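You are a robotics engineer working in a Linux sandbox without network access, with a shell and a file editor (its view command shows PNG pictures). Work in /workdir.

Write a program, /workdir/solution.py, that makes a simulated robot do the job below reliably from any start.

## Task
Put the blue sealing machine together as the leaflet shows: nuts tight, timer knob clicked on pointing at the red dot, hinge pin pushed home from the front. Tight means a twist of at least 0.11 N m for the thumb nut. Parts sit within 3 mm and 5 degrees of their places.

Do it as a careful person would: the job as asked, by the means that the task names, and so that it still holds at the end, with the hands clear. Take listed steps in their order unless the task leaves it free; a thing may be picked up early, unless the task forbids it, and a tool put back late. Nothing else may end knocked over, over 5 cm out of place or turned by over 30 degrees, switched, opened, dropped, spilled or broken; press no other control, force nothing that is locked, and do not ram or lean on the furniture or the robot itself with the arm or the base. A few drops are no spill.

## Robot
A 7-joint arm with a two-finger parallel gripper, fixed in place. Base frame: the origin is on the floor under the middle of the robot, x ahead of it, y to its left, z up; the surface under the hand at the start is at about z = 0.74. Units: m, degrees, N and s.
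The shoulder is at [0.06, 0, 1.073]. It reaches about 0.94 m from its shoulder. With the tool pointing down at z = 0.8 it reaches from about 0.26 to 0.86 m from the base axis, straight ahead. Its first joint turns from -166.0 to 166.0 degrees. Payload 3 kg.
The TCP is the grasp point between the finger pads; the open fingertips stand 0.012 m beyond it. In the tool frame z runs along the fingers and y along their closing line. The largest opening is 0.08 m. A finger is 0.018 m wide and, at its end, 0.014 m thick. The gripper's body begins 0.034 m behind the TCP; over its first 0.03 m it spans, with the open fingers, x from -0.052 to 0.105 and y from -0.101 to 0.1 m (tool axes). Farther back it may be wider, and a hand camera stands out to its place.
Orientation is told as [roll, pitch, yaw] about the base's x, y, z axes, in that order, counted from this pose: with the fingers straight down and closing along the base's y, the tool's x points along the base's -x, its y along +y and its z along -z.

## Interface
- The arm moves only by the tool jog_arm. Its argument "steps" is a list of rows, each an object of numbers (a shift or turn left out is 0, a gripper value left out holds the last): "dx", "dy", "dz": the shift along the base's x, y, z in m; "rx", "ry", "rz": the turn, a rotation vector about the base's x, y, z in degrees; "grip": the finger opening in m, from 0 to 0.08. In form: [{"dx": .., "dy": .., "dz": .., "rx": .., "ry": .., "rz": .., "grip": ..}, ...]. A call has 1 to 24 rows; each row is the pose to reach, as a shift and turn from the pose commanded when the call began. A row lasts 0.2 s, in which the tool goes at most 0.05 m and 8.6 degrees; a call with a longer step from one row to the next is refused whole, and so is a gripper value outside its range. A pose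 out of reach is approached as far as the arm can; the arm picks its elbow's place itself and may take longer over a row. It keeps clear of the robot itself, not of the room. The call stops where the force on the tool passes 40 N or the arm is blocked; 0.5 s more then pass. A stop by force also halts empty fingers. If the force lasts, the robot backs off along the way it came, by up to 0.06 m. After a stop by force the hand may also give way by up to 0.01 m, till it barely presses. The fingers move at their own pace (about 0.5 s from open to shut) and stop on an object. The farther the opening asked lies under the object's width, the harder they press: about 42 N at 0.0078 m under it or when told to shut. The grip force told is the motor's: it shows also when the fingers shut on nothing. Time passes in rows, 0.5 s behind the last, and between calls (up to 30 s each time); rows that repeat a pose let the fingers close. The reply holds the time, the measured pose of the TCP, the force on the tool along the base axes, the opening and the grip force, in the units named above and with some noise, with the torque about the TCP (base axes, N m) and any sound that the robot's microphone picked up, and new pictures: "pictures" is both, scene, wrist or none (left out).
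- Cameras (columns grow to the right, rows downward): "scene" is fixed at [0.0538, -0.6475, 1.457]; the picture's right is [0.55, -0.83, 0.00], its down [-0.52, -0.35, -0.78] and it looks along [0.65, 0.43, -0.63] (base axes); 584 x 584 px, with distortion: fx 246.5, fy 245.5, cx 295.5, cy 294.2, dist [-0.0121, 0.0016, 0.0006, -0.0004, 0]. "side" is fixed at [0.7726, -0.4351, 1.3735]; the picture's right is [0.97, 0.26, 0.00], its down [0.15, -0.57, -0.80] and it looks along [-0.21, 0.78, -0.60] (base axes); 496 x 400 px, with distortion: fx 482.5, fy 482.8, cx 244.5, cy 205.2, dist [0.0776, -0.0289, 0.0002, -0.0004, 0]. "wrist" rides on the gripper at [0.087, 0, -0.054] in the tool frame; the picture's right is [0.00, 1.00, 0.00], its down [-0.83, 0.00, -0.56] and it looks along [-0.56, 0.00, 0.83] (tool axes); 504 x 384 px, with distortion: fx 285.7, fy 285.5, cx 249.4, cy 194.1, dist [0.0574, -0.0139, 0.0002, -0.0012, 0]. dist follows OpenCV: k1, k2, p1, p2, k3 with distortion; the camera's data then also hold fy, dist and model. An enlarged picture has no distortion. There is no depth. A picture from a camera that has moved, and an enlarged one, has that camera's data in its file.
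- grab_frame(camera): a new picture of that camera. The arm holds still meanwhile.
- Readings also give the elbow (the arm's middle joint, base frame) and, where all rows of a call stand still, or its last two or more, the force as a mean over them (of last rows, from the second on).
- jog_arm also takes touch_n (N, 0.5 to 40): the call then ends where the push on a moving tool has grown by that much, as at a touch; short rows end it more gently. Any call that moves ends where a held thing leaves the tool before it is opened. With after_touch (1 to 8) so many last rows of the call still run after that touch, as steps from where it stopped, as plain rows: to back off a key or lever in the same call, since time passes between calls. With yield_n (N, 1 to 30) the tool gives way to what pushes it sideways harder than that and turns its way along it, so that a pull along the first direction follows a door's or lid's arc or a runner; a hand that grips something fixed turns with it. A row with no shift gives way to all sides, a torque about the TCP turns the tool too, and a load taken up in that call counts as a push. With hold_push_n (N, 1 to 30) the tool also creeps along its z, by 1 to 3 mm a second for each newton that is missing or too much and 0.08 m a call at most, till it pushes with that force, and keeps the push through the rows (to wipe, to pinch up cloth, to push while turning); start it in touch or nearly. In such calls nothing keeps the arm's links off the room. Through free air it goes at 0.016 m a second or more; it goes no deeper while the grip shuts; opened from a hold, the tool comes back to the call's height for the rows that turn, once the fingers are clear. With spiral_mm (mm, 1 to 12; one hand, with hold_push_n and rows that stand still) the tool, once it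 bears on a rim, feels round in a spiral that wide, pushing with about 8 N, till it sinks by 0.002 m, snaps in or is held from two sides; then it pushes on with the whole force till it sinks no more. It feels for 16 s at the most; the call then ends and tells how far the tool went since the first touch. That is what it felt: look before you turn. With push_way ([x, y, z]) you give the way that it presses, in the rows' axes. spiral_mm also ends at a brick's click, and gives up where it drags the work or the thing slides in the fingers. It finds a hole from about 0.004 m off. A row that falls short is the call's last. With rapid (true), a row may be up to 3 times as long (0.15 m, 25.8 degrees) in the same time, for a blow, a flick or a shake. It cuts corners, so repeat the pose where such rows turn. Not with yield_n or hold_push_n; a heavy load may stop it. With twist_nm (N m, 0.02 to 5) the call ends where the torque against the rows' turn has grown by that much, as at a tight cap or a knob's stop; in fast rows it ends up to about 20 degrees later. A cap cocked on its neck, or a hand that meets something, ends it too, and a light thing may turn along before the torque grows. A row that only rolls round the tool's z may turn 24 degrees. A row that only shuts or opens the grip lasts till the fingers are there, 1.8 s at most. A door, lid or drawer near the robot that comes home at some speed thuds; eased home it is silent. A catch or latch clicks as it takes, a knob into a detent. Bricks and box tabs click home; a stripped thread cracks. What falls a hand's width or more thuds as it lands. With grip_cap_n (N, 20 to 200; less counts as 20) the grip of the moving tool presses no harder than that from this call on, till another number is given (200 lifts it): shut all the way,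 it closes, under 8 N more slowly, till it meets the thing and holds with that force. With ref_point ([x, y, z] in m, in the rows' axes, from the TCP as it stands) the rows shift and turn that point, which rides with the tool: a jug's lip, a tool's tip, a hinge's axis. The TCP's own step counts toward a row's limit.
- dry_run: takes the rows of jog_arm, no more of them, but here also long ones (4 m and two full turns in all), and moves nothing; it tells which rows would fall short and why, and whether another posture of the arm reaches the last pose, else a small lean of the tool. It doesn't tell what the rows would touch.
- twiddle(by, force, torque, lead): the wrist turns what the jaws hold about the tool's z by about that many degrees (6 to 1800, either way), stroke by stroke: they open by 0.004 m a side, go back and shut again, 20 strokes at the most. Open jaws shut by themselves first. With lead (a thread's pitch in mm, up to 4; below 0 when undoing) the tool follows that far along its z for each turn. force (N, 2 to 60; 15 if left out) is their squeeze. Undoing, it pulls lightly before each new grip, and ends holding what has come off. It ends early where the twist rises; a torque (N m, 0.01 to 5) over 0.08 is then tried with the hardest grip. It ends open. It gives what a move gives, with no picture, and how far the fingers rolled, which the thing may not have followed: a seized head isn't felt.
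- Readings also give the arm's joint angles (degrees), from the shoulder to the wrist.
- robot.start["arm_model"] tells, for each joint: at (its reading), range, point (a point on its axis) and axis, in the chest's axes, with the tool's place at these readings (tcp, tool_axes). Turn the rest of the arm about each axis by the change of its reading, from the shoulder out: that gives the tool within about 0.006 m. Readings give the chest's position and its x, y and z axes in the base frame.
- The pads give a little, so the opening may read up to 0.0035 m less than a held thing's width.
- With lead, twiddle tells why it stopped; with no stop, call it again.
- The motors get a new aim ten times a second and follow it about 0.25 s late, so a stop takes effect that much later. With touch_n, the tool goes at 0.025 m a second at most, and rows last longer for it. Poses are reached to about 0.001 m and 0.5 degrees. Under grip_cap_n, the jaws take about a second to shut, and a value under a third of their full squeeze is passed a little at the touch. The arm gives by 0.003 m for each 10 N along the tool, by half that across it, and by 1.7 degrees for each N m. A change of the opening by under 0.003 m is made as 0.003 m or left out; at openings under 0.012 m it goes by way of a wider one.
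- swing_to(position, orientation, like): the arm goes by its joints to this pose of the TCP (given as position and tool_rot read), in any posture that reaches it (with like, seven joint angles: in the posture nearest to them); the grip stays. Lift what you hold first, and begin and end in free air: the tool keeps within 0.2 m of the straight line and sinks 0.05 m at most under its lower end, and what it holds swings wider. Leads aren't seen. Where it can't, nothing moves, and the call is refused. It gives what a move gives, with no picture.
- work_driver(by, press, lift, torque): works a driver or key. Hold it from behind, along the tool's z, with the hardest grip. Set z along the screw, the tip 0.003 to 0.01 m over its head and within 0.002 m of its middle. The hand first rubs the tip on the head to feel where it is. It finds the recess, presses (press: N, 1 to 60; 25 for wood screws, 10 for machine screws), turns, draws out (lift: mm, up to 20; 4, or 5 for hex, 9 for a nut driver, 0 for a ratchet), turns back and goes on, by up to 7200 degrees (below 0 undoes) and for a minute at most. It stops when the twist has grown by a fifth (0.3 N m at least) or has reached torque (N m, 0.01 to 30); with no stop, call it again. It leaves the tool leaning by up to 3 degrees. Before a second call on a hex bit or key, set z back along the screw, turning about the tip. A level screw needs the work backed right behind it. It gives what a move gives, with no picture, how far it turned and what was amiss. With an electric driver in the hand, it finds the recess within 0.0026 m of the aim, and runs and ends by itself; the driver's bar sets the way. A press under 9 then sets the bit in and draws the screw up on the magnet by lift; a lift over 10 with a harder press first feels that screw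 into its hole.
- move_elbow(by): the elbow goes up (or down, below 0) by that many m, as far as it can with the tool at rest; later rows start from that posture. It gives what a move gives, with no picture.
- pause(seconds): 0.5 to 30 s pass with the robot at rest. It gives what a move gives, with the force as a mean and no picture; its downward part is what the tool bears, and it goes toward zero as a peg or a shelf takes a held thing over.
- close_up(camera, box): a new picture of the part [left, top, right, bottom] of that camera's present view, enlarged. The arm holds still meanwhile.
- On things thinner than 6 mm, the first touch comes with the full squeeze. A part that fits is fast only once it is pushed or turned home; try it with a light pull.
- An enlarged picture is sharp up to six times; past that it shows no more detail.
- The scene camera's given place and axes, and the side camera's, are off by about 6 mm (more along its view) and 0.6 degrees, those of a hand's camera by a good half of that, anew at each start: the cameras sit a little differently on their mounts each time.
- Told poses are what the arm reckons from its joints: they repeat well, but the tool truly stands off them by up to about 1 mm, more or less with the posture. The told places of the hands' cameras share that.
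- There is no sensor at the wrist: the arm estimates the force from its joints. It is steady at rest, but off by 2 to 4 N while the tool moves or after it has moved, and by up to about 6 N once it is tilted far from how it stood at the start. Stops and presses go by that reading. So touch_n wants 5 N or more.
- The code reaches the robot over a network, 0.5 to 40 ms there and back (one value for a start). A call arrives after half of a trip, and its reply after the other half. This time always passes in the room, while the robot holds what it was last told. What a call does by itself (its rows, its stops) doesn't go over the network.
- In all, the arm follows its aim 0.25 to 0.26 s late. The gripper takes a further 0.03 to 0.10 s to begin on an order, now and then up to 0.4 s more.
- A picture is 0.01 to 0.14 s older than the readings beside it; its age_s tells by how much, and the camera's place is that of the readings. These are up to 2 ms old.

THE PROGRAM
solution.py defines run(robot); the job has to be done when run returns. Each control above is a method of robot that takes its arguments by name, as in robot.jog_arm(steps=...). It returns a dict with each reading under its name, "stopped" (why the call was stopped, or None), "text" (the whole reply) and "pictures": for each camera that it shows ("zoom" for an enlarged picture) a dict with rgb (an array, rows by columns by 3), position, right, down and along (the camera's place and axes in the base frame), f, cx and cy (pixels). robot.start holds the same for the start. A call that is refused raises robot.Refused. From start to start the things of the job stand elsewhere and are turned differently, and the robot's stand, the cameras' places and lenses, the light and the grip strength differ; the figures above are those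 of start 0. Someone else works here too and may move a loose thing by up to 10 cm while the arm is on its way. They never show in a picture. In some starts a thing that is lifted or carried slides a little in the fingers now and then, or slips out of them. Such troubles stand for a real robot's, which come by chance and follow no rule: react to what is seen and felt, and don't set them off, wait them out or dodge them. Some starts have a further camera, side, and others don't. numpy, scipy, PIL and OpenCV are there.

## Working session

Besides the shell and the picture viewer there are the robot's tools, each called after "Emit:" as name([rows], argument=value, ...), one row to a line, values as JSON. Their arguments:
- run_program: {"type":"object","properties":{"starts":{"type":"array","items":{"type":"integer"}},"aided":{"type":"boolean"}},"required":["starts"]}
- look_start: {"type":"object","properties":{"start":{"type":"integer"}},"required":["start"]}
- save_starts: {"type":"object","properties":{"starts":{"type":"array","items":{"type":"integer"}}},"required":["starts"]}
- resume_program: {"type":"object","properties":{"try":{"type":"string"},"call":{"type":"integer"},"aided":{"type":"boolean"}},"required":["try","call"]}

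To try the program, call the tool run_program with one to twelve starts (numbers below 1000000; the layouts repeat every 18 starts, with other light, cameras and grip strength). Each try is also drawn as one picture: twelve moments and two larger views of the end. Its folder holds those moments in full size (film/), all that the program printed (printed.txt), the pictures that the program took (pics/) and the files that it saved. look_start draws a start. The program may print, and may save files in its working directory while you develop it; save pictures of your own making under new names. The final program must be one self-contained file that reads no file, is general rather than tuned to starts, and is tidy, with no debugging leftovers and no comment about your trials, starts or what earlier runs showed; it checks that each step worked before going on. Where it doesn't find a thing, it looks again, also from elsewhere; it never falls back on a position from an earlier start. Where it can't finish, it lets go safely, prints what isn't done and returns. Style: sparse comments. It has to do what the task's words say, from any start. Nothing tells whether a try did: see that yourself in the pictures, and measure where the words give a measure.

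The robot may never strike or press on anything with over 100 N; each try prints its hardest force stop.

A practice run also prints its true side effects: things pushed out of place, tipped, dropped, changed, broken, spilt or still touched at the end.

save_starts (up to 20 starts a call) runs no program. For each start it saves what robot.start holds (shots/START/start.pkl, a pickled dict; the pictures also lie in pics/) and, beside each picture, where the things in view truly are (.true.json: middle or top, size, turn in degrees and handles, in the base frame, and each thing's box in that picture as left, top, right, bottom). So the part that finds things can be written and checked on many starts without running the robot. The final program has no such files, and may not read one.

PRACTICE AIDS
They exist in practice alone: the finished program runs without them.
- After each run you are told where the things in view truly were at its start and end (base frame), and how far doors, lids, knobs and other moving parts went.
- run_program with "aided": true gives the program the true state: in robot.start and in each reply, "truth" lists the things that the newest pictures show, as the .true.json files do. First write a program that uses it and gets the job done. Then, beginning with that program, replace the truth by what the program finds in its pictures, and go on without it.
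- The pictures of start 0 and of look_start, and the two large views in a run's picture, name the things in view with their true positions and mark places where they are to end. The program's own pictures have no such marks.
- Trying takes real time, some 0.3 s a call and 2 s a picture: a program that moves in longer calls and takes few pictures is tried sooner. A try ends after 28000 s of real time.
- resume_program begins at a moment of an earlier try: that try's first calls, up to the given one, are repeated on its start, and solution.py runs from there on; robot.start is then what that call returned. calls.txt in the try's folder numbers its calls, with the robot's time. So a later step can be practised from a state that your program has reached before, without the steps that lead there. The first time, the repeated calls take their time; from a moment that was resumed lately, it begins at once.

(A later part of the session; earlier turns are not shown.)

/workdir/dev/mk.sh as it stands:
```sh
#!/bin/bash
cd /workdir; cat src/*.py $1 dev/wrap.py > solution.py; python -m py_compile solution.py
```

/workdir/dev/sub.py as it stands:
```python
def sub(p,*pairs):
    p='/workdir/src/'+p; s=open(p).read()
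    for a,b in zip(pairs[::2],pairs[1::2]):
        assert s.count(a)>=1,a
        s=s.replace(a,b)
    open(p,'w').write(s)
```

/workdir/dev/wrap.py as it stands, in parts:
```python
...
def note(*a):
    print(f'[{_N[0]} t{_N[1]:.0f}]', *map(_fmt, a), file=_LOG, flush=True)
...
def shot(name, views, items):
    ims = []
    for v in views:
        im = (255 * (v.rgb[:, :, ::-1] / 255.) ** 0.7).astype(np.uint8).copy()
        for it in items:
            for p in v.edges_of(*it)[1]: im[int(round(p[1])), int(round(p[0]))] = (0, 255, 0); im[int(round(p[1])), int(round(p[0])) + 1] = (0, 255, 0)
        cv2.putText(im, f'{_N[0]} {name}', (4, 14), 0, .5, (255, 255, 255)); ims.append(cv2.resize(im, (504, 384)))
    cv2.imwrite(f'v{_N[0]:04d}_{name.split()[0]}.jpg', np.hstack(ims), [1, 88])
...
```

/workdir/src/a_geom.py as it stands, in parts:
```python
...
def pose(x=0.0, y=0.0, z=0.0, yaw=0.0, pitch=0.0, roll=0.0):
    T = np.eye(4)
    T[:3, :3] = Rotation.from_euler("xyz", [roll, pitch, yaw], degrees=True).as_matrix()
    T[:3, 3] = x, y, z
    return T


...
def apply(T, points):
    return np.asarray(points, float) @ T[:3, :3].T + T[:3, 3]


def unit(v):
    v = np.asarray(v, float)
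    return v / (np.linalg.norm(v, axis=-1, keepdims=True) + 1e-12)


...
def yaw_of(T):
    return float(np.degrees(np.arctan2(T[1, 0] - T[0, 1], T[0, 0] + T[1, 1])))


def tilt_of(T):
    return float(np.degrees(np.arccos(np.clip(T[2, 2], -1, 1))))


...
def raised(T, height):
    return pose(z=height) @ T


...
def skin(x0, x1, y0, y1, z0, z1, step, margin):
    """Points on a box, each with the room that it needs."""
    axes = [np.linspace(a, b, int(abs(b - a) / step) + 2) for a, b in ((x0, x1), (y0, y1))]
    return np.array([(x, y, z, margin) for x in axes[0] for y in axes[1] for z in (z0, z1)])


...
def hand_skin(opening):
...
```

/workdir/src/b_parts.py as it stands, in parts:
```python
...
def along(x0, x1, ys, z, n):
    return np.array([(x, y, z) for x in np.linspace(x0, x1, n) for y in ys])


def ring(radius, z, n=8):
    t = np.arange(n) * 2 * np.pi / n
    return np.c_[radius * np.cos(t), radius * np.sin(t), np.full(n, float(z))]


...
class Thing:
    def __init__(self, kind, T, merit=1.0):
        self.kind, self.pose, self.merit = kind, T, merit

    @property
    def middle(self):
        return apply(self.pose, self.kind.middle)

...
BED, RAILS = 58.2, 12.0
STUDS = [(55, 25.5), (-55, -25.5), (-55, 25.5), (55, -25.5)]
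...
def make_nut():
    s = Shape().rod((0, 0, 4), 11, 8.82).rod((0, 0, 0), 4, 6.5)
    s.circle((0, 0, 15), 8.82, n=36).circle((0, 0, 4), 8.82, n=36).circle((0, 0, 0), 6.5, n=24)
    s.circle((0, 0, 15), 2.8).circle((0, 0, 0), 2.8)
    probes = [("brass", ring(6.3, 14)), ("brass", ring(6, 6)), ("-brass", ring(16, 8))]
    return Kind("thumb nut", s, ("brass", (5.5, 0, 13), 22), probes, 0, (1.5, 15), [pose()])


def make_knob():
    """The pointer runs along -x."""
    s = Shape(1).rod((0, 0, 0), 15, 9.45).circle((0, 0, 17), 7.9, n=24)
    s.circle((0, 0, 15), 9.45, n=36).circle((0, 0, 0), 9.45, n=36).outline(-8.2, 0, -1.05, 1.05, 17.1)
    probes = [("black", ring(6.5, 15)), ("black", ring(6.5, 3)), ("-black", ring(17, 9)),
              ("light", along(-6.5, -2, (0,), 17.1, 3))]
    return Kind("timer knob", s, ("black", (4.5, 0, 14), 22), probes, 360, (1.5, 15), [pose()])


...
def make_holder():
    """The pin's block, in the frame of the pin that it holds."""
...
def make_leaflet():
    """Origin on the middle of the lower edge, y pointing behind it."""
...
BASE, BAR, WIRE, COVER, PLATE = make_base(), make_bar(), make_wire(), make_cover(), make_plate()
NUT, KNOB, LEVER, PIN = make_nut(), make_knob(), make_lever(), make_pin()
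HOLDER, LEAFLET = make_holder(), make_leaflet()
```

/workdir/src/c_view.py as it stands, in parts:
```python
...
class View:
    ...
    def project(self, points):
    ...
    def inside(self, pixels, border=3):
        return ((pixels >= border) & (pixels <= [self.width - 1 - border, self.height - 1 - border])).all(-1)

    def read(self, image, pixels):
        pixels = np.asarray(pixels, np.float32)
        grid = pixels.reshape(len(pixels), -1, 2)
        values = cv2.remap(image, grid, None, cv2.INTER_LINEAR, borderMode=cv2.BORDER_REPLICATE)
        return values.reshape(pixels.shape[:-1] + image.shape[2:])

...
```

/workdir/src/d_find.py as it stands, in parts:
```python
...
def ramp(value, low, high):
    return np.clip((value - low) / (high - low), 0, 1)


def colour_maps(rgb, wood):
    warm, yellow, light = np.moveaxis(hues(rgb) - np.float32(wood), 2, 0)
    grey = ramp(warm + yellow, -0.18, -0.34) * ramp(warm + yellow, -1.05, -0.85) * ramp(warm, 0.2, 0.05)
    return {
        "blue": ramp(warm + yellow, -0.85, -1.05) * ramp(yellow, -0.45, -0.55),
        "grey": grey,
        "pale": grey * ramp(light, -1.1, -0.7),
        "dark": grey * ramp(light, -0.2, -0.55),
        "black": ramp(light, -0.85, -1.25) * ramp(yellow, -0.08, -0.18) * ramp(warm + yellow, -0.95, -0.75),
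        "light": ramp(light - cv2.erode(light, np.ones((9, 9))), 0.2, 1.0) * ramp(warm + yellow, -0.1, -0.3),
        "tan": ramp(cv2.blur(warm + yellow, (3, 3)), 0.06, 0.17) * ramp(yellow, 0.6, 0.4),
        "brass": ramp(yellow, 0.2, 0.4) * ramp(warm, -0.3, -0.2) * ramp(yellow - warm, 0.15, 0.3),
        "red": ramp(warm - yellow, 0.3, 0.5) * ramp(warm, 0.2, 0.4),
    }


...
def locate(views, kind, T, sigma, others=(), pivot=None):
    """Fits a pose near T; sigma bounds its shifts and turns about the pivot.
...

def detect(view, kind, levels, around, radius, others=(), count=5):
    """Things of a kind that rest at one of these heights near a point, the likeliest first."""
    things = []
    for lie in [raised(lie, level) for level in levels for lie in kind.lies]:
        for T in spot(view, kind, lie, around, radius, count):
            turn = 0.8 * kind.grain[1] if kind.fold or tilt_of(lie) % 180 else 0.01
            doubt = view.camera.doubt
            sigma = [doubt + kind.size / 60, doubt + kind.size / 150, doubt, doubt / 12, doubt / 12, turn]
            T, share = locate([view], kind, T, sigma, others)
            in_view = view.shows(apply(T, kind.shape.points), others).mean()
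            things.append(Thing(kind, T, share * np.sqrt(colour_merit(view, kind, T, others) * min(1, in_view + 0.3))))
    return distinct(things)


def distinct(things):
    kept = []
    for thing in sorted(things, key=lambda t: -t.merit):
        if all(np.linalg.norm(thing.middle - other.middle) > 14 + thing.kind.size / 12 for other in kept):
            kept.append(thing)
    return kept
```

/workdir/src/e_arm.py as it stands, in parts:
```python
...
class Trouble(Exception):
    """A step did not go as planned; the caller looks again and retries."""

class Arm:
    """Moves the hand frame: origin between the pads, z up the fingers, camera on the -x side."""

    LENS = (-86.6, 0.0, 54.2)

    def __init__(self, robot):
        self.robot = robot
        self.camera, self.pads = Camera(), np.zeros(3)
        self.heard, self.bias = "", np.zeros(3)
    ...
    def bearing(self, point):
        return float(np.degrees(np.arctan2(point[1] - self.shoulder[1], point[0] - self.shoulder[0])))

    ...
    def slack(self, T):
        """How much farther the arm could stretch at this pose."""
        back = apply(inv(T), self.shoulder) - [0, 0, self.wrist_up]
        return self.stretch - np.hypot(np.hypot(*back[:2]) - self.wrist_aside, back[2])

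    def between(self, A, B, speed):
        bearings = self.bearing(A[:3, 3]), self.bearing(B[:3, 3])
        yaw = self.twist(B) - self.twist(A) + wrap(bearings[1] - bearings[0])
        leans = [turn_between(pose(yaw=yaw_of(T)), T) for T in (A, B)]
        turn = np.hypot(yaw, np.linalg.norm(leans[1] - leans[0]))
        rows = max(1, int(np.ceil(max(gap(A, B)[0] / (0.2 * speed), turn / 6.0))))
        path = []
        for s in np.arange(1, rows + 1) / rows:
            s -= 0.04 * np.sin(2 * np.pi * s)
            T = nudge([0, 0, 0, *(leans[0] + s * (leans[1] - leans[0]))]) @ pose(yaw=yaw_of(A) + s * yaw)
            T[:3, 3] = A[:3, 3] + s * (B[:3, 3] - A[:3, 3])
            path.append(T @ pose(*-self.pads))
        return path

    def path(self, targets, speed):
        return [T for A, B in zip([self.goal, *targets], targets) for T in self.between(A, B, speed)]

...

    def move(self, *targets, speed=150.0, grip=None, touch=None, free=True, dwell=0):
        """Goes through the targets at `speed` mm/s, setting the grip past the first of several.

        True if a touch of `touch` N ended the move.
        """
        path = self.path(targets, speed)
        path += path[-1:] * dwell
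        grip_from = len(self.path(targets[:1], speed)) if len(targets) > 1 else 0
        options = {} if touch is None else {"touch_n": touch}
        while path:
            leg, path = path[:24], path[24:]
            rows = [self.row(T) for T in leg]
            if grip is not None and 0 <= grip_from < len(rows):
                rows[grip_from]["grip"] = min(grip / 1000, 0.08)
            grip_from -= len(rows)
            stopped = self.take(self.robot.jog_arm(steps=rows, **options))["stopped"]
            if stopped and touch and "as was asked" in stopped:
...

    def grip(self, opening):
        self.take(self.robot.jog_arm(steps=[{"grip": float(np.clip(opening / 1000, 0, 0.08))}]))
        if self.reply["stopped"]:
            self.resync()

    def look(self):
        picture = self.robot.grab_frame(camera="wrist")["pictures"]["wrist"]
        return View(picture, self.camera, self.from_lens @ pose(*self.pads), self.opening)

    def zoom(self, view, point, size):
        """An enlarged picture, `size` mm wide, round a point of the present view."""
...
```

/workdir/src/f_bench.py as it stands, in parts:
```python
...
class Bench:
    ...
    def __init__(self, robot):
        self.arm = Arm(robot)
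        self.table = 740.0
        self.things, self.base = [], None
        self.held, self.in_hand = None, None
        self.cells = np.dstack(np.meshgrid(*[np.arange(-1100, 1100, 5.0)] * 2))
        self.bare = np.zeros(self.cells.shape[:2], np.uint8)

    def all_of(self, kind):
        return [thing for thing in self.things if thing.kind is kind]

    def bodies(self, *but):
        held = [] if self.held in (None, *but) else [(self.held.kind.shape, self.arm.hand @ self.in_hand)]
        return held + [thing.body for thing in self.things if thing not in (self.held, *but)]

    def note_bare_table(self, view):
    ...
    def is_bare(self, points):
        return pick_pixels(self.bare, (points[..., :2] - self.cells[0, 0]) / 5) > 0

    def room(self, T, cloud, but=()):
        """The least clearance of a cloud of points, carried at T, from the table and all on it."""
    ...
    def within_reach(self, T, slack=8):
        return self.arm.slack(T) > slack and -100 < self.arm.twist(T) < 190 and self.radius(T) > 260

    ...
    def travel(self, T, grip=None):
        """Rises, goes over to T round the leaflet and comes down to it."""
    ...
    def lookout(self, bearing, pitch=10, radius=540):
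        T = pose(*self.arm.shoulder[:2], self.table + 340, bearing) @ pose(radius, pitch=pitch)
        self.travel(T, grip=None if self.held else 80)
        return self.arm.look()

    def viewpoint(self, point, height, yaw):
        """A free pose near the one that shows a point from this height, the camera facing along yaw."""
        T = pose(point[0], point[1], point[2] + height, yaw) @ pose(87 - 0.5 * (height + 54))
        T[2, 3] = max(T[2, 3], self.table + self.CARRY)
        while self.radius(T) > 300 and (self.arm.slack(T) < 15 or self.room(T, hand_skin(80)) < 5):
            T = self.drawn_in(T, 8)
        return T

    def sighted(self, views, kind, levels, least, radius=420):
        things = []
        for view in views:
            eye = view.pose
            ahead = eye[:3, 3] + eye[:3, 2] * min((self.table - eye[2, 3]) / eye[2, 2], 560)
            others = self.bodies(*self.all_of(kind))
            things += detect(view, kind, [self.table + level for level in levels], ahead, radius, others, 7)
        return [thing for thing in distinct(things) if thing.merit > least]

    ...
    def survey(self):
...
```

```bash
cd /workdir && python - <<'E'
exec(open('dev/sub.py').read())
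sub('b_parts.py','''        self.kind, self.pose, self.merit = kind, T, merit
''','''        self.kind, self.pose, self.merit = kind, T, merit
        self.fitted = False
''','''HOLDER, LEAFLET = make_holder(), make_leaflet()
''','''HOLDER, LEAFLET = make_holder(), make_leaflet()

# width between the pads; height of the fingertips on the part; how far above its seat it may be let go;
# holds as (cost, x on the part, yaw), of which those from MAKESHIFT up only serve to fetch a part nearer.
Grip = namedtuple("Grip", "width depth drop holds")
MAKESHIFT = 20
AROUND = [(0, 0, yaw) for yaw in range(0, 360, 15)]
ANYWHERE = [(MAKESHIFT + abs(x) / 10, x, yaw) for x in (-69, -60, -22, 0, 22, 60, 69) for yaw in (0, 180)]
END_IN_VIEW = [(0, -22, 0), (0, 22, 180)] + ANYWHERE
CENTRED = [(0, -6, 0), (0, 6, 180), (3, -22, 0), (3, 22, 180)] + ANYWHERE
GRIPS = {
    BAR: Grip(14, -2.5, 6, END_IN_VIEW),
    WIRE: Grip(4.9, -3, 5.5, END_IN_VIEW),
    COVER: Grip(18.3, 2.2, 2, CENTRED),
    PLATE: Grip(24, -1.2, 11, CENTRED),
    NUT: Grip(17.6, 4, 5, AROUND),
    KNOB: Grip(18.9, 6, 1, AROUND),
    LEVER: Grip(27.8, -5, 1, [(0, 137, 0), (0, 137, 180), (4, 110, 0), (4, 110, 180), (4, 165, 0), (4, 165, 180)]),
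    PIN: Grip(16, -7.5, 0, [(0, -11.8, 0), (0, -11.8, 180)]),
}
''',
"probes, 0, (1.5, 15), [pose()])","probes, 0, (1.5, 15),\n                [pose(), pose(z=15, roll=180), pose(z=8.7, pitch=90)])",
"probes, 360, (1.5, 15), [pose()])","probes, 360, (1.5, 15),\n                [pose(), pose(z=17, roll=180), pose(z=9.45, pitch=90)])",
''', ("-black", ring(17, 9)),
              ("light", along(-6.5, -2, (0,), 17.1, 3))]''',''', ("-black", ring(17, 9))]''')
sub('d_find.py','''        "light": ramp(light - cv2.erode(light, np.ones((9, 9))), 0.2, 1.0) * ramp(warm + yellow, -0.1, -0.3),
''','','''def detect(view, kind, levels, around, radius, others=(), count=5):
    """Things of a kind that rest at one of these heights near a point, the likeliest first."""
    things = []
    for lie in [raised(lie, level) for level in levels for lie in kind.lies]:
''','''def pointed(view, T):
    """The knob's pose, turned so that its pointer lies on the brightest radius of its top."""
    turns = [T @ pose(yaw=yaw) for yaw in range(0, 360, 3)]
    lines = np.array([apply(turned, along(-7, -2.5, (-0.6, 0, 0.6), 17.1, 6)) for turned in turns])
    return turns[view.read(view.tone, view.project(lines)).mean((1, 2)).argmax()]


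def detect(view, kind, lies, around, radius, others=(), count=5):
    """Things of a kind that rest near a point in one of these ways, the likeliest first."""
    things = []
    for lie in lies:
''')
sub('f_bench.py',"[self.table + level for level in levels], ahead","[raised(kind.lies[0], self.table + level) for level in levels], ahead")
E
cat > src/g_handle.py <<'E'


# ---------------------------------------------------------------- taking and setting down

LEANS = ([(0, 0)] + [(sign * pitch, 0) for pitch in (6, 12, 17, 22, 27) for sign in (-1, 1)]
         + list(product((-27, -22, -15, 0, 15, 22, 27), (-14, -7, 7, 14))))


class Handler(Bench):
    """Finds parts, takes them in a hold that suits their seat, and watches them in the fingers."""

    def loose(self, kind):
        return [thing for thing in self.all_of(kind) if not thing.fitted]

    def views_of(self, *points, size=50):
        view = self.arm.look()
        return [view] + [self.arm.zoom(view, point, size) for point in points if view.inside(view.project(point))]

    def refit_base(self, views, doubt=1.5):
        base = self.base
        pivot = pose(*self.arm.hand[:2, 3], base.pose[2, 3], yaw_of(base.pose))
        T, share = locate(views, BASE, base.pose, [doubt, doubt, 1, 0.15, 0.15, doubt / 3], self.bodies(base), pivot)
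        if share > 0.45:
            self.move_base(T)
        return share > 0.45

    def move_base(self, T):
        change = T @ inv(self.base.pose)
        for thing in self.things:
            if thing.fitted or thing is self.base:
                thing.pose = change @ thing.pose

    def recover_base(self):
        for height, twist in ((150, 0), (230, 40), (230, -40), (180, 100)):
            self.travel(self.viewpoint(self.base.middle, height, self.arm.bearing(self.base.middle) + twist))
            view = self.arm.look()
            if self.refit_base([view], 5):
                return
            found = detect(view, BASE, [pose(z=self.table + BED)], self.base.middle, 160)
            if found and found[0].merit > 0.3:
                return self.move_base(found[0].pose)
        raise Trouble("the base is nowhere to be seen")

    def examine(self, thing, view, any_way_up=False):
        """Looks for a thing close to its noted place and notes its pose. Returns the views that show it."""
        kind, others, arm = thing.kind, self.bodies(thing), self.arm
        views = [arm.zoom(view, thing.middle, 70 + kind.size), view] if kind.size < 80 else [view]
        lies = [pose(z=thing.pose[2, 3]) @ rotation_of(thing.pose)]
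        if any_way_up:
            level = apply(thing.pose, kind.shape.points)[:, 2].min()
            lies += [raised(lie, self.table if level < self.table + 11 else level) for lie in kind.lies]
        found = detect(views[0], kind, lies, thing.middle, 22, others, 2)
        if not found or found[0].merit < 0.35:
            return []
        thing.pose = pointed(views[0], found[0].pose) if kind is KNOB else found[0].pose
        note('examine',kind.name,thing.pose,found[0].merit); shot('ex '+kind.name,views,[thing.body])
        return views

    def outlooks(self, near):
        """Views of ever more of the table, beginning round a point."""
        arm, base = self.arm, self.base
        places = [(near, 170, 0), (near, 270, 0), (near, 200, 100), (near, 200, 175), (near, 200, -80)]
        places = [] if near is None else places
        places += [(apply(base.pose, [x, 0, -BED]) + 70 * unit(base.middle - arm.shoulder), 210, twist)
                   for x, twist in ((90, 175), (90, 90), (-110, 175), (-110, -80))]
        for point, height, twist in places:
            self.travel(self.viewpoint([*point[:2], self.table], height, arm.bearing(point) + twist), grip=80)
            yield arm.look()
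        for (pitch, radius), turn in product(((10, 620), (20, 420)), (-45, -20, 5, 30, 50)):
            yield self.lookout(arm.bearing(base.middle) + turn, pitch, radius)

    def search(self, kind, near=None):
        """Finds a thing of this kind that isn't where it was, or hasn't been seen yet."""
        levels = [self.table + level for level in ((0,) if kind is HOLDER else (0, RAILS, BED + 2))]
        lies = [raised(lie, level) for level in levels for lie in kind.lies]
        refuted = []
        for view in self.outlooks(near):
            eye = view.pose
            ahead = eye[:3, 3] + eye[:3, 2] * (self.table - eye[2, 3]) / eye[2, 2]
            found = [thing for lie in lies
                     for thing in detect(view, kind, [lie], ahead, eye[2, 3] - self.table, self.bodies(), 4)
                     if thing.merit > 0.3 and self.plausible(thing, refuted)]
            for thing in distinct(found)[:2]:
                note('candidate',kind.name,thing.pose,thing.merit)
                self.travel(self.viewpoint(thing.middle, 100 + kind.size / 6, yaw_of(view.hand)))
                if self.examine(thing, self.arm.look(), any_way_up=True) and self.plausible(thing):
                    self.things.append(thing)
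                    return thing
                refuted.append(thing)
        raise Missing(f"no {kind.name} is to be seen")

    def plausible(self, thing, refuted=()):
        x, y, z = apply(inv(self.base.pose), thing.middle)
        on_base = -172 < x < 132 and abs(y) < 44
        known = self.all_of(thing.kind) + list(refuted)
        return on_base == (z > -5) and all(np.linalg.norm(thing.middle - other.middle) > 12 for other in known)

    # ------------------------------------------------------------ choosing a hold

    def holds(self, thing):
        """Hand poses in the part's frame, with their costs."""
        kind, grip = thing.kind, GRIPS[thing.kind]
        for (cost, x, yaw), (pitch, roll) in product(grip.holds, LEANS):
            if roll and kind.size < 80:
                continue
            corner = 9.6 * abs(np.sin(np.radians(pitch))) * (1.0 if kind is COVER else 0.4 if grip.depth < 0 else 0.0)
            depth = grip.depth + corner - grip.width / 2 * abs(np.tan(np.radians(roll)))
            hold = pose(x, 0, depth, yaw, pitch, roll) @ pose(z=TIP)
            if kind.size < 80:
                hold = pose(x, 0, grip.depth + 6, yaw, pitch) @ pose(z=TIP - 6)
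            yield cost + abs(pitch) / 2 + (MAKESHIFT + abs(roll) if roll else 0), self.above_table(thing, hold)

    def above_table(self, thing, hold):
        half = GRIPS[thing.kind].width / 2 + 19
        tips = apply(thing.pose @ hold, list(product((-9.6, 9.6), (-half, half), [-TIP])))
        return inv(thing.pose) @ raised(thing.pose @ hold, max(0.0, self.table - 0.3 - tips[:, 2].min()))

    def awkwardness(self, T):
        return abs(self.arm.twist(T) - 30) / 60 + max(0.0, 25 - self.arm.slack(T)) / 6

    def tightness(self, T, thing):
        """A cost for the lack of room round the hand, infinite where it doesn't fit."""
        cloud = hand_skin(round(GRIPS[thing.kind].width + 9))
        if self.room(raised(T, 0.8), cloud, [thing]) < 0:
            return np.inf
        return max(0.0, 8 - self.room(T, cloud[cloud[:, 3] > 3], [thing])) / 3

    def seat_options(self, kind, hold, seats):
        options = [(self.base.pose @ raised(seat, GRIPS[kind].drop) @ hold, seat) for seat in seats]
        return sorted([(self.awkwardness(T), T, seat) for T, seat in options if self.within_reach(T)],
                      key=lambda option: option[0])

    def best_seat(self, thing, hold, seats):
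        best = np.inf, None
        for cost, T, seat in self.seat_options(thing.kind, hold, seats):
            if cost < best[0]:
                best = min(best, (cost + self.seat_cost(thing, T, seat), seat), key=lambda option: option[0])
        return best

    def seat_cost(self, thing, T, seat):
        return self.tightness(T, thing)

    def plan(self, thing, seats):
        """The best hold for taking a part to one of its seats or, without seats, for lifting it at all."""
        options = []
        for cost, hold in self.holds(thing):
            if self.within_reach(thing.pose @ hold) and not (seats and cost >= MAKESHIFT):
                options.append((cost + self.awkwardness(thing.pose @ hold), hold))
        least, best = np.inf, None
        for cost, hold in sorted(options, key=lambda option: option[0]):
            if cost < least:
                cost += self.tightness(thing.pose @ hold, thing)
            if cost < least and seats:
                cost += self.best_seat(thing, hold, seats)[0]
            if cost < least:
                least, best = cost, hold
        return best

    # ------------------------------------------------------------ taking

    def approach(self, thing, yaw):
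        """Checks from above that a thing still lies where it did. Returns the views that show it."""
        height = 110 + max(0.0, thing.kind.size - 170) * 0.6
        for turn in (yaw, self.arm.bearing(thing.middle)):
            T = self.viewpoint(thing.middle, height, turn)
            if apply(inv(T), thing.middle)[0] > -25 or turn != yaw:
                self.travel(T, grip=80)
                view = self.arm.look()
                self.note_bare_table(view)
                views = self.examine(thing, view)
                if views:
                    return views
        self.lose(thing, thing.middle)
        raise Trouble(f"the {thing.kind.name} is not where it was")

    def lose(self, thing, near):
        self.things.remove(thing)
        self.held, self.last_seen = None, near

    def take(self, thing, hold, views):
        arm, kind, width = self.arm, thing.kind, GRIPS[thing.kind].width
        self.travel(raised(thing.pose @ hold, 38), grip=width + 9)
        views = self.views_of(apply(thing.pose @ hold, [0, 0, -8]), size=60) + views[:1]
        free = kind.size > 30 or tilt_of(thing.pose) > 5
        sigma = [1.5, 1.5, 1.2, 0.5, 0.5, 1.0 if free else 3.0 if kind.fold else 0.01]
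        T, share = locate(views, kind, thing.pose, sigma, self.bodies(thing))
        if share < 0.3:
            raise Trouble(f"the {kind.name} doesn't show as it should")
        thing.pose = T
        target = T @ self.above_table(thing, hold)
        arm.move(raised(target, 20), speed=100)
        if arm.move(target, speed=20, touch=7, free=False) and gap(arm.hand, target)[0] > 5:
            raise Trouble(f"the fingers met something beside the {kind.name}")
        arm.grip(0)
        note('take',kind.name,'hold',hold,'err',inv(target)@arm.hand,arm.opening,arm.reply['finger_force'])
        if abs(arm.opening + 1.2 - width) > 2.8:
            arm.grip(max(arm.opening, width) + 9)
            raise Trouble(f"the fingers didn't close on the {kind.name}")
        self.held, self.in_hand = thing, inv(arm.hand) @ thing.pose
        self.in_hand[1, 3] -= apply(self.in_hand, kind.middle)[1]

    def still_held(self):
        return self.held is not None and self.arm.opening > 0.4 * GRIPS[self.held.kind].width

    def refit_held(self, views):
        """Measures how the part sits in the fingers. Returns how far it has slid."""
        thing, hand = self.held, views[0].hand
        if not self.still_held():
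            raise Trouble(f"the {thing.kind.name} has left the fingers")
        spin = 0.01 if thing.kind is NUT else 2.5 if thing.kind is KNOB else 0.5
        fits = []
        for sigma in ([0.8, 0.4, 0.6, 1, 1, spin], [4, 0.6, 3, 3, 7, 2 * spin], [9, 1, 5, 5, 16, 4 * spin]):
            fits.append(locate(views, thing.kind, hand @ self.in_hand, sigma, self.bodies(thing), hand @ pose(z=-6)))
            if fits[-1][1] > 0.72:
                break
        T, share = max(fits, key=lambda fit: fit[1] + 0.08 * (fit is fits[0]))
        if share < 0.3:
            raise Trouble(f"the {thing.kind.name} can't be made out in the fingers")
        before, self.in_hand = self.in_hand, inv(hand) @ T
        return np.linalg.norm(apply(before, thing.kind.shape.points) - apply(self.in_hand, thing.kind.shape.points), axis=1).max()

    def release(self, rise=45):
        thing = self.held
        thing.pose, self.held = self.arm.hand @ self.in_hand, None
        self.arm.grip(self.arm.opening + 8)
        if rise:
            self.arm.move(raised(self.arm.goal, rise), speed=90, dwell=1)
        return thing

    def free_places(self, kind, near):
        """Level poses on bare table within easy reach, nearest first."""
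        cells = self.cells[::3, ::3].reshape(-1, 2)
        radius = np.linalg.norm(cells - self.arm.shoulder[:2], axis=1)
        cells = cells[(radius > 380) & (radius < 720) & self.is_bare(cells)]
        half = max(kind.size / 2 + 8, 38)
        patch = skin(-half, half, -38, 38, 3, 3, 8, 0)[::2]
        for cell in sorted(cells, key=lambda c: np.linalg.norm(c - near[:2])):
            for turn in (0, 30, -30, 60, -60, 90):
                T = pose(*cell, self.table, self.arm.bearing(cell) + turn)
                if self.is_bare(apply(T, patch[:, :3])).all() and self.room(T, patch) > 2:
                    yield T

    def set_down(self, seats=()):
        """Puts the held part on bare table, if possible so that it can be taken straight to a seat."""
        arm, thing, kind, fallback = self.arm, self.held, self.held.kind, None
        lie = pose(-kind.middle[0]) @ kind.lies[0]
        for place, turn in product(islice(self.free_places(kind, arm.hand[:3, 3]), 0, 400, 7), (0, 180)):
            thing.pose = place @ pose(yaw=turn) @ lie
            target = thing.pose @ inv(self.in_hand)
            target = thing.pose @ self.above_table(thing, inv(self.in_hand))
            if self.within_reach(target, 25) and self.tightness(target, thing) < np.inf:
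                fallback = target if fallback is None else fallback
                if self.plan(thing, seats) is not None:
                    fallback = target
                    break
        if fallback is None:
            raise Trouble(f"there is no room to set the {kind.name} down")
        note('set down',fallback)
        self.travel(raised(fallback, 18))
        arm.move(fallback, speed=15, touch=6, free=False)
        self.release()
        thing.pose = pose(*thing.middle[:2], self.table, yaw_of(thing.pose)) @ lie

    def choose(self, kind):
        if not self.loose(kind):
            self.search(kind, self.last_seen)
        return min(self.loose(kind), key=lambda thing: self.radius(thing.pose))

    def fetch(self, kind, seats):
        """Ends with a part of this kind in the fingers, and returns the seat that suits the hold."""
        arm = self.arm
        for _ in range(6):
            if self.held:
                cost, seat = self.best_seat(self.held, inv(self.in_hand), seats)
                if cost < np.inf:
                    return seat
                self.set_down(seats)
            thing = self.choose(kind)
            hold = self.plan(thing, seats)
            views = self.approach(thing, arm.bearing(thing.middle) if hold is None else yaw_of(thing.pose @ hold))
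            hold = direct = self.plan(thing, seats)
            hold = self.plan(thing, ()) if direct is None else hold
            if hold is None:
                raise Trouble(f"the {kind.name} can't be reached")
            self.take(thing, hold, views)
            if direct is None:
                self.set_down(seats)
        raise Trouble(f"no hold on the {kind.name} suits its seat")
E
cat > src/h_job.py <<'E'


# ---------------------------------------------------------------- the assembly

NUT_SEAT, NUT_START, LEAD = 4.3, 9.3, 0.8


class Job(Handler):
    def __init__(self, robot):
        super().__init__(robot)

        def both_ways(y, z):
            return [pose(0, y, z, yaw) for yaw in (0, 180)]

        self.steps = [(BAR, both_ways(0, 0), self.lay), (WIRE, both_ways(0, 5), self.lay),
                      (COVER, both_ways(0, 0), self.lay)]
        self.steps += [(PLATE, both_ways(y, 1.1), self.lay) for y in (25.5, -25.5)]
        self.steps += [(NUT, [pose(x, y, NUT_SEAT, yaw) for yaw in range(0, 360, 15)], self.screw_on) for x, y in STUDS]
        self.steps += [(KNOB, [pose(111, -29, 1)], self.click_on), (LEVER, [pose(-145, 0, 28)], self.lay),
                       (PIN, [pose(-145, -20.6, 28, 90)], self.push_in)]

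    def assemble(self):
        self.survey()
        while self.steps:
            kind, seats, fit = self.steps[0]
            for tries_left in range(7, -1, -1):
                try:
                    fit(self.fetch(kind, seats))
                    break
                except Trouble as trouble:
                    note('TROUBLE',trouble)
                    if not tries_left or isinstance(trouble, Missing):
                        raise
                    self.regroup()
            self.steps.pop(0)

    def regroup(self):
        if self.held and not self.still_held():
            self.lose(self.held, self.arm.hand[:3, 3])

    def hand_for(self, seat):
        return self.base.pose @ seat @ inv(self.in_hand)

    def held_at(self, seat):
        return inv(self.base.pose @ seat) @ self.arm.hand @ self.in_hand

    def line_up(self, seat, mark):
        """Brings the held part to a pose on the base, watching both. mark is a point of the base to enlarge."""
        arm = self.arm
        self.travel(self.hand_for(raised(seat, 45)))
        above = self.views_of(apply(self.base.pose, mark))
        self.refit_held(above[:1])
        if not self.refit_base(above, 3):
            self.recover_base()
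            raise Trouble("the base has moved")
        for lift in (4, 0, 0):
            target = self.hand_for(raised(seat, lift))
            if not self.within_reach(target, 2) or self.tightness(target, self.held) == np.inf:
                raise Trouble(f"the {self.held.kind.name} has slid too far in the fingers")
            arm.move(target, speed=70, dwell=1)
            views = self.views_of(apply(self.base.pose, mark), apply(arm.hand, [-12, 0, -12]))
            slid = self.refit_held(views)
            self.refit_base(views + above)
            if slid < 2:
                break
        arm.settle(self.hand_for(seat))
        note('lined',self.held_at(seat))

    def inspect(self, thing, seat, tolerance=2.0):
        """Measures a part that has been let go, and books it as fitted if it sits in its place."""
        kind = thing.kind
        views = self.views_of(apply(self.base.pose @ seat, kind.middle), size=40 + kind.size)
        thing.pose = self.base.pose @ seat
        self.refit_base(views)
        lean = 60 / (kind.size + 30)
        sigma = [1.5, 1.0, 1.5, 1.0, lean, 2 * lean if kind.fold else 0.01]
        start = pointed(views[-1], self.base.pose @ seat) if kind is KNOB else self.base.pose @ seat
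        thing.pose, share = locate(views, kind, start, sigma, self.bodies(thing))
        off = np.linalg.norm(thing.middle - apply(self.base.pose @ seat, kind.middle))
        note('INSPECT',kind.name,inv(self.base.pose@seat)@thing.pose,share)
        if share < 0.3 or off > tolerance or gap(thing.pose, self.base.pose @ seat)[1] > 3.5:
            raise Trouble(f"the {kind.name} doesn't sit in its place")
        thing.fitted = True

    def lay(self, seat):
        arm, kind = self.arm, self.held.kind
        end = np.sign(apply(seat @ inv(self.in_hand), [-90, 0, 0])[0])
        mark = {PLATE: (55 * end, seat[1, 3], 15), COVER: (80 * end, 0, 12), LEVER: (-135, 0, 30)}.get(kind, (95 * end, 0, 14))
        self.line_up(raised(seat, {COVER: 10, LEVER: 24}.get(kind, 17 - seat[2, 3])), mark)
        cloud, top = hand_skin(round(arm.opening + 8)), GRIPS[kind].drop
        drop = next((z for z in np.arange(0.2, top, 0.3) if self.room(self.hand_for(raised(seat, z)), cloud) > 0.2), top)
        arm.move(self.hand_for(raised(seat, drop)), speed=10, touch=6, free=False)
        self.refit_held(self.views_of())
        at = self.held_at(seat)
        note('lay',drop,at,arm.force,arm.reply['stopped'])
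        if at[2, 3] > drop + 2 or tilt_of(at) > 3:
            arm.move(raised(arm.goal, 30), speed=40)
            raise Trouble(f"the {kind.name} doesn't go down")
        self.inspect(self.release(70 if kind is not LEVER else 130), seat)

    def stroke_window(self, thing, T, axis):
        """How far the hand at T can turn either way round a stud."""
        limits = []
        for way in (-10, 10):
            turn = 0
            while abs(turn) < 160:
                turned = axis @ pose(yaw=turn + way) @ inv(axis) @ T
                if not self.within_reach(turned, 5) or self.tightness(turned, thing) == np.inf:
                    break
                turn += way
            limits.append(turn)
        low = max(limits[0], min(-80, limits[1] - 160))
        return low, min(limits[1], low + 160)

    def screw_on(self, seat):
        arm = self.arm
        self.line_up(raised(seat, 17 - NUT_SEAT), (*seat[:2, 3], 14))
        arm.move(self.hand_for(raised(seat, 2)), speed=7, touch=6, free=False)
        self.refit_held(self.views_of(apply(arm.hand, [0, 0, -10])))
        at = self.held_at(seat)
        note('nut on',at,arm.force,arm.reply['stopped'])
        if at[2, 3] + NUT_SEAT > NUT_START + 2.5:
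            arm.move(raised(arm.goal, 30), speed=40)
            raise Trouble("the thumb nut doesn't go on its stud")
        lean = rotation_of(inv(self.in_hand))
        nut = self.release(rise=0)
        nut.fitted = True
        for _ in range(14):
            views = self.views_of(nut.middle)
            self.refit_base(views)
            T, share = locate(views, NUT, nut.pose, [0.15, 0.15, 2, 0.2, 0.2, 0.01], self.bodies(nut))
            height = (inv(self.base.pose @ seat) @ T)[2, 3]
            nut.pose = axis = self.base.pose @ raised(seat, height)
            grasp = self.base.pose @ raised(seat, 12.5 + tilt_of(lean) / 6) @ lean @ pose(z=TIP - 6)
            low, high = self.stroke_window(nut, grasp, axis)
            note('nut height',height,share,low,high)
            if high - low < 40:
                raise Trouble("there is no room to turn the thumb nut")

            def turned(angle):
                return axis @ pose(yaw=angle) @ inv(axis) @ grasp

            if height < 0.9 and self.tighten(turned, low, high):
                break
            strokes = int(np.clip(360 * (height - 0.2) / LEAD, 160, 640) / (high - low) + 0.5)
            for _ in range(strokes):
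                arm.move(turned(high), spin=True)
                arm.sweep([turned(angle) for angle in np.linspace(high, low, 9)[1:]], 13, 26)
        else:
            raise Trouble("the thumb nut doesn't come tight")
        arm.move(raised(arm.goal, 30), speed=90, dwell=1)
        self.inspect(nut, seat)

    def tighten(self, turned, low, high):
        """Turns with the hardest grip. A tight nut stays behind, and its corners force the fingers apart."""
        arm = self.arm
        arm.move(turned(high), spin=True)
        arm.grip(0)
        narrowest, tight = arm.opening, False
        log=[]
        for angle in np.arange(high - 11, low, -11):
            arm.move(turned(angle), free=False)
            log.append((round(arm.opening,1),arm.reply['torque'][2]))
            narrowest = min(narrowest, arm.opening)
            tight = tight or arm.opening > narrowest + 0.55
        note('tighten',log,arm.reply['finger_force'],'crack' in arm.heard)
        arm.grip(26)
        return tight

    def click_on(self, seat):
        arm = self.arm
        self.line_up(raised(seat, 11), (111, -29, 10))
        arm.heard = ""
        arm.move(self.hand_for(seat), speed=7, touch=6, free=False)
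        for k in range(10):
            note('knob',self.held_at(seat),arm.force,'click' in arm.heard)
            if 'click' in arm.heard: break
            arm.move(raised(arm.goal, -1.5), speed=7, free=False)
        self.inspect(self.release(30), seat)

    def choose(self, kind):
        if kind is PIN and not self.loose(PIN) and not self.pin_drawn:
            holder = super().choose(HOLDER)
            self.things.append(Thing(PIN, holder.pose))
        return super().choose(kind)

    pin_drawn = False

    def approach(self, thing, yaw):
        if thing.kind is not PIN or self.pin_drawn:
            return super().approach(thing, yaw)
        self.things.remove(thing)
        holder = self.all_of(HOLDER)[0]
        views = super().approach(holder, yaw)
        thing.pose = holder.pose
        self.things.append(thing)
        return views

    def take(self, thing, hold, views):
        super().take(thing, hold, views)
        if thing.kind is PIN and not self.pin_drawn:
            self.arm.move(pose(*-50 * self.all_of(HOLDER)[0].pose[:3, 0]) @ self.arm.goal, speed=30, free=False)
            self.pin_drawn = True

    def push_in(self, seat):
        arm = self.arm
        self.line_up(seat @ pose(-49), (-145, -20.6, 28))
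        arm.heard = ""
        arm.move(self.hand_for(seat), speed=10, touch=6, free=False)
        for k in range(8):
            note('pin',self.held_at(seat),arm.force,'click' in arm.heard,arm.reply['stopped'])
            v=self.views_of(); self.refit_base(v); self.refit_held(v)
            arm.move(pose(*1.5 * (self.base.pose @ seat)[:3, 0]) @ arm.goal, speed=7, free=False)
        self.inspect(self.release(50), seat)


def run(robot):
    job = Job(robot)
    job.assemble()
E
python - <<'E'
exec(open('/workdir/dev/sub.py').read())
sub('e_arm.py','''class Arm:''','''class Missing(Trouble):
    """A part can't be found anywhere."""


class Arm:''',"def between(self, A, B, speed):","def between(self, A, B, speed, rate=6.0):","turn / 6.0","turn / rate",
'''    def path(self, targets, speed):
        return [T for A, B in zip([self.goal, *targets], targets) for T in self.between(A, B, speed)]''','''    def path(self, targets, speed, rate=6.0):
        return [T for A, B in zip([self.goal, *targets], targets) for T in self.between(A, B, speed, rate)]''',
"free=True, dwell=0):","free=True, dwell=0, spin=False):","        path = self.path(targets, speed)\n        path +=","        path = self.path(targets, speed, 20.1 if spin else 6.0)\n        path +=",
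'''options = {} if touch is None else {"touch_n": touch}''','''options = {"touch_n": touch} if touch else {"rapid": True} if spin else {}''',
'''    def grip(self, opening):''','''    def settle(self, target):
        """Goes to a nearby pose and trims what friction leaves of the error."""
        self.move(target, speed=25, dwell=1)
        for _ in range(2):
            error = target[:3, 3] - self.hand[:3, 3]
            if np.linalg.norm(error) > 0.45:
                self.move(pose(*0.7 * error) @ self.goal, free=False, dwell=1)

    def sweep(self, poses, shut, opening):
        self.grip(shut)
        self.move(*poses, spin=True, free=False)
        self.grip(opening)

    def grip(self, opening):''')
sub('f_bench.py',"self.held, self.in_hand = None, None","self.held, self.in_hand, self.last_seen = None, None, None")
E
dev/mk.sh
```

```text
(no output)
```

Emit:
run_program(starts=[28,27,17,13], aided=true)

```text
start 28: the program crashed; ended at 0 s after 0 calls; force stops 0; side effects: none; picture: runs/012_start28/film.png
truly, at the start (base frame, m): sealer base middle [0.794, 0.184, 0.788], turned -97.0 degrees; insulating bar middle [0.642, 0.549, 0.754], turned 5.0 degrees; heating wire middle [0.65, 0.458, 0.753], turned 5.0 degrees; wire cover middle [0.646, 0.503, 0.756], turned 5.0 degrees; clamp plate middle [0.638, 0.592, 0.753], turned 5.0 degrees; clamp plate middle [0.654, 0.418, 0.753], turned 5.0 degrees; pressing arm middle [0.531, 0.234, 0.755], turned -138.0 degrees; hinge pin middle [0.495, 0.053, 0.767], turned -57.0 degrees; thumb nut middle [0.698, 0.11, 0.747], turned 67.0 degrees; thumb nut middle [0.62, -0.066, 0.747], turned 64.0 degrees; thumb nut middle [0.704, 0.063, 0.747], turned 94.0 degrees; thumb nut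 middle [0.608, -0.011, 0.747], turned 76.0 degrees; timer knob middle [0.79, -0.028, 0.748], turned -17.0 degrees; tartlet insert middle [0.575, -0.216, 0.751], turned -91.0 degrees; short divider middle [0.65, -0.216, 0.759], turned -90.0 degrees; short divider middle [0.69, -0.216, 0.759], turned -90.0 degrees
truly, at the end (base frame, m): sealer base middle [0.794, 0.184, 0.788], turned -97.0 degrees; insulating bar middle [0.642, 0.549, 0.754], turned 5.0 degrees; heating wire middle [0.65, 0.458, 0.753], turned 5.0 degrees; wire cover middle [0.646, 0.503, 0.756], turned 5.0 degrees; clamp plate middle [0.638, 0.592, 0.753], turned 5.0 degrees; clamp plate middle [0.654, 0.418, 0.753], turned 5.0 degrees; pressing arm middle [0.531, 0.234, 0.755], turned -138.0 degrees; hinge pin middle [0.495, 0.053, 0.767], turned -57.0 degrees; thumb nut middle [0.698, 0.11, 0.747], turned 67.0 degrees; thumb nut middle [0.62, -0.066, 0.747], turned 64.0 degrees; thumb nut middle [0.704, 0.063, 0.747], turned 94.0 degrees; thumb nut middle [0.608, -0.011, 0.747], turned 76.0 degrees; timer knob middle [0.79, -0.028, 0.748], turned -17.0 degrees; tartlet insert middle [0.575, -0.216, 0.751], turned -91.0 degrees; short divider middle [0.65, -0.216, 0.759], turned -90.0 degrees; short divider middle [0.69, -0.216, 0.759], turned -90.0 degrees
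Traceback (most recent call last):
  File "solution.py", line 352, in <module>
    Grip = namedtuple("Grip", "width depth drop holds")
           ^^^^^^^^^^
NameError: name 'namedtuple' is not defined

start 27: the program crashed; ended at 0 s after 0 calls; force stops 0; side effects: none; picture: runs/012_start27/film.png
truly, at the start (base frame, m): sealer base middle [0.698, 0.146, 0.788], turned -76.0 degrees; insulating bar middle [0.623, 0.508, 0.754], turned -16.0 degrees; heating wire middle [0.597, 0.421, 0.753], turned -16.0 degrees; wire cover middle [0.61, 0.464, 0.756], turned -16.0 degrees; clamp plate middle [0.635, 0.55, 0.753], turned -16.0 degrees; clamp plate middle [0.586, 0.382, 0.753], turned -16.0 degrees; pressing arm middle [0.538, 0.13, 0.755], turned -93.0 degrees; hinge pin middle [0.461, -0.023, 0.767], turned -109.0 degrees; thumb nut middle [0.595, -0.027, 0.747], turned 80.0 degrees; thumb nut middle [0.596, -0.089, 0.747], turned -95.0 degrees; thumb nut middle [0.802, 0.032, 0.747], turned 90.0 degrees; thumb nut middle [0.632, -0.085, 0.747], turned 83.0 degrees; timer knob middle [0.779, -0.129, 0.748], turned 132.0 degrees; tartlet insert middle [0.525, -0.266, 0.751], turned -91.0 degrees; short divider middle [0.6, -0.266, 0.759], turned -90.0 degrees; pin block middle [0.461, -0.023, 0.761], turned -109.0 degrees
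truly, at the end (base frame, m): sealer base middle [0.698, 0.146, 0.788], turned -76.0 degrees; insulating bar middle [0.623, 0.508, 0.754], turned -16.0 degrees; heating wire middle [0.597, 0.421, 0.753], turned -16.0 degrees; wire cover middle [0.61, 0.464, 0.756], turned -16.0 degrees; clamp plate middle [0.635, 0.55, 0.753], turned -16.0 degrees; clamp plate middle [0.586, 0.382, 0.753], turned -16.0 degrees; pressing arm middle [0.538, 0.13, 0.755], turned -93.0 degrees; hinge pin middle [0.461, -0.023, 0.767], turned -109.0 degrees; thumb nut middle [0.595, -0.027, 0.747], turned 80.0 degrees; thumb nut middle [0.596, -0.089, 0.747], turned -95.0 degrees; thumb nut middle [0.802, 0.032, 0.747], turned 90.0 degrees; thumb nut middle [0.632, -0.085, 0.747], turned 83.0 degrees; timer knob middle [0.779, -0.129, 0.748], turned 132.0 degrees; tartlet insert middle [0.525, -0.266, 0.751], turned -91.0 degrees; short divider middle [0.6, -0.266, 0.759], turned -90.0 degrees; pin block middle [0.461, -0.023, 0.761], turned -109.0 degrees
Traceback (most recent call last):
  File "solution.py", line 352, in <module>
    Grip = namedtuple("Grip", "width depth drop holds")
           ^^^^^^^^^^
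NameError: name 'namedtuple' is not defined

start 17: the program crashed; ended at 0 s after 0 calls; force stops 0; side effects: none; picture: runs/012_start17/film.png
truly, at the start (base frame, m): sealer base middle [0.721, 0.131, 0.788], turned -101.0 degrees; insulating bar middle [0.624, 0.508, 0.754], turned 21.0 degrees; heating wire middle [0.657, 0.423, 0.753], turned 21.0 degrees; wire cover middle [0.64, 0.465, 0.756], turned 21.0 degrees; clamp plate middle [0.608, 0.548, 0.753], turned 21.0 degrees; clamp plate middle [0.672, 0.385, 0.753], turned 21.0 degrees; pressing arm middle [0.546, 0.151, 0.755], turned -83.0 degrees; hinge pin middle [0.452, 0.013, 0.767], turned -96.0 degrees; thumb nut middle [0.6, -0.07, 0.747], turned 85.0 degrees; thumb nut middle [0.491, -0.083, 0.747], turned -97.0 degrees; thumb nut middle [0.616, 0.011, 0.747], turned 86.0 degrees; thumb nut middle [0.708, -0.133, 0.747], turned 124.0 degrees; timer knob middle [0.791, -0.075, 0.748], turned 100.0 degrees
truly, at the end (base frame, m): sealer base middle [0.721, 0.131, 0.788], turned -101.0 degrees; insulating bar middle [0.624, 0.508, 0.754], turned 21.0 degrees; heating wire middle [0.657, 0.423, 0.753], turned 21.0 degrees; wire cover middle [0.64, 0.465, 0.756], turned 21.0 degrees; clamp plate middle [0.608, 0.548, 0.753], turned 21.0 degrees; clamp plate middle [0.672, 0.385, 0.753], turned 21.0 degrees; pressing arm middle [0.546, 0.151, 0.755], turned -83.0 degrees; hinge pin middle [0.452, 0.013, 0.767], turned -96.0 degrees; thumb nut middle [0.6, -0.07, 0.747], turned 85.0 degrees; thumb nut middle [0.491, -0.083, 0.747], turned -97.0 degrees; thumb nut middle [0.616, 0.011, 0.747], turned 86.0 degrees; thumb nut middle [0.708, -0.133, 0.747], turned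 124.0 degrees; timer knob middle [0.791, -0.075, 0.748], turned 100.0 degrees
Traceback (most recent call last):
  File "solution.py", line 352, in <module>
    Grip = namedtuple("Grip", "width depth drop holds")
           ^^^^^^^^^^
NameError: name 'namedtuple' is not defined

start 13: the program crashed; ended at 0 s after 0 calls; force stops 0; side effects: none; picture: runs/012_start13/film.png
truly, at the start (base frame, m): sealer base middle [0.711, 0.101, 0.788], turned 80.0 degrees; insulating bar middle [0.671, 0.457, 0.754], turned 7.0 degrees; heating wire middle [0.683, 0.367, 0.753], turned 7.0 degrees; wire cover middle [0.677, 0.411, 0.756], turned 7.0 degrees; clamp plate middle [0.666, 0.5, 0.753], turned 7.0 degrees; clamp plate middle [0.688, 0.326, 0.753], turned 7.0 degrees; pressing arm middle [0.567, 0.076, 0.755], turned 95.0 degrees; hinge pin middle [0.542, -0.138, 0.767], turned -113.0 degrees; thumb nut middle [0.687, -0.093, 0.747], turned 98.0 degrees; thumb nut middle [0.799, -0.178, 0.747], turned 98.0 degrees; thumb nut middle [0.739, -0.096, 0.747], turned 60.0 degrees; thumb nut middle [0.711, -0.207, 0.747], turned 120.0 degrees; timer knob middle [0.83, -0.134, 0.748], turned -11.0 degrees; pin block middle [0.542, -0.139, 0.761], turned -113.0 degrees; tartlet insert middle [0.575, -0.316, 0.751], turned -91.0 degrees; short divider middle [0.65, -0.316, 0.759], turned -90.0 degrees
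truly, at the end (base frame, m): sealer base middle [0.711, 0.101, 0.788], turned 80.0 degrees; insulating bar middle [0.671, 0.457, 0.754], turned 7.0 degrees; heating wire middle [0.683, 0.367, 0.753], turned 7.0 degrees; wire cover middle [0.677, 0.411, 0.756], turned 7.0 degrees; clamp plate middle [0.666, 0.5, 0.753], turned 7.0 degrees; clamp plate middle [0.688, 0.326, 0.753], turned 7.0 degrees; pressing arm middle [0.567, 0.076, 0.755], turned 95.0 degrees; hinge pin middle [0.542, -0.138, 0.767], turned -113.0 degrees; thumb nut middle [0.687, -0.093, 0.747], turned 98.0 degrees; thumb nut middle [0.799, -0.178, 0.747], turned 98.0 degrees; thumb nut middle [0.739, -0.096, 0.747], turned 60.0 degrees; thumb nut middle [0.711, -0.207, 0.747], turned 120.0 degrees; timer knob middle [0.83, -0.134, 0.748], turned -11.0 degrees; pin block middle [0.542, -0.139, 0.761], turned -113.0 degrees; tartlet insert middle [0.575, -0.316, 0.751], turned -91.0 degrees; short divider middle [0.65, -0.316, 0.759], turned -90.0 degrees
Traceback (most recent call last):
  File "solution.py", line 352, in <module>
    Grip = namedtuple("Grip", "width depth drop holds")
           ^^^^^^^^^^
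NameError: name 'namedtuple' is not defined
```

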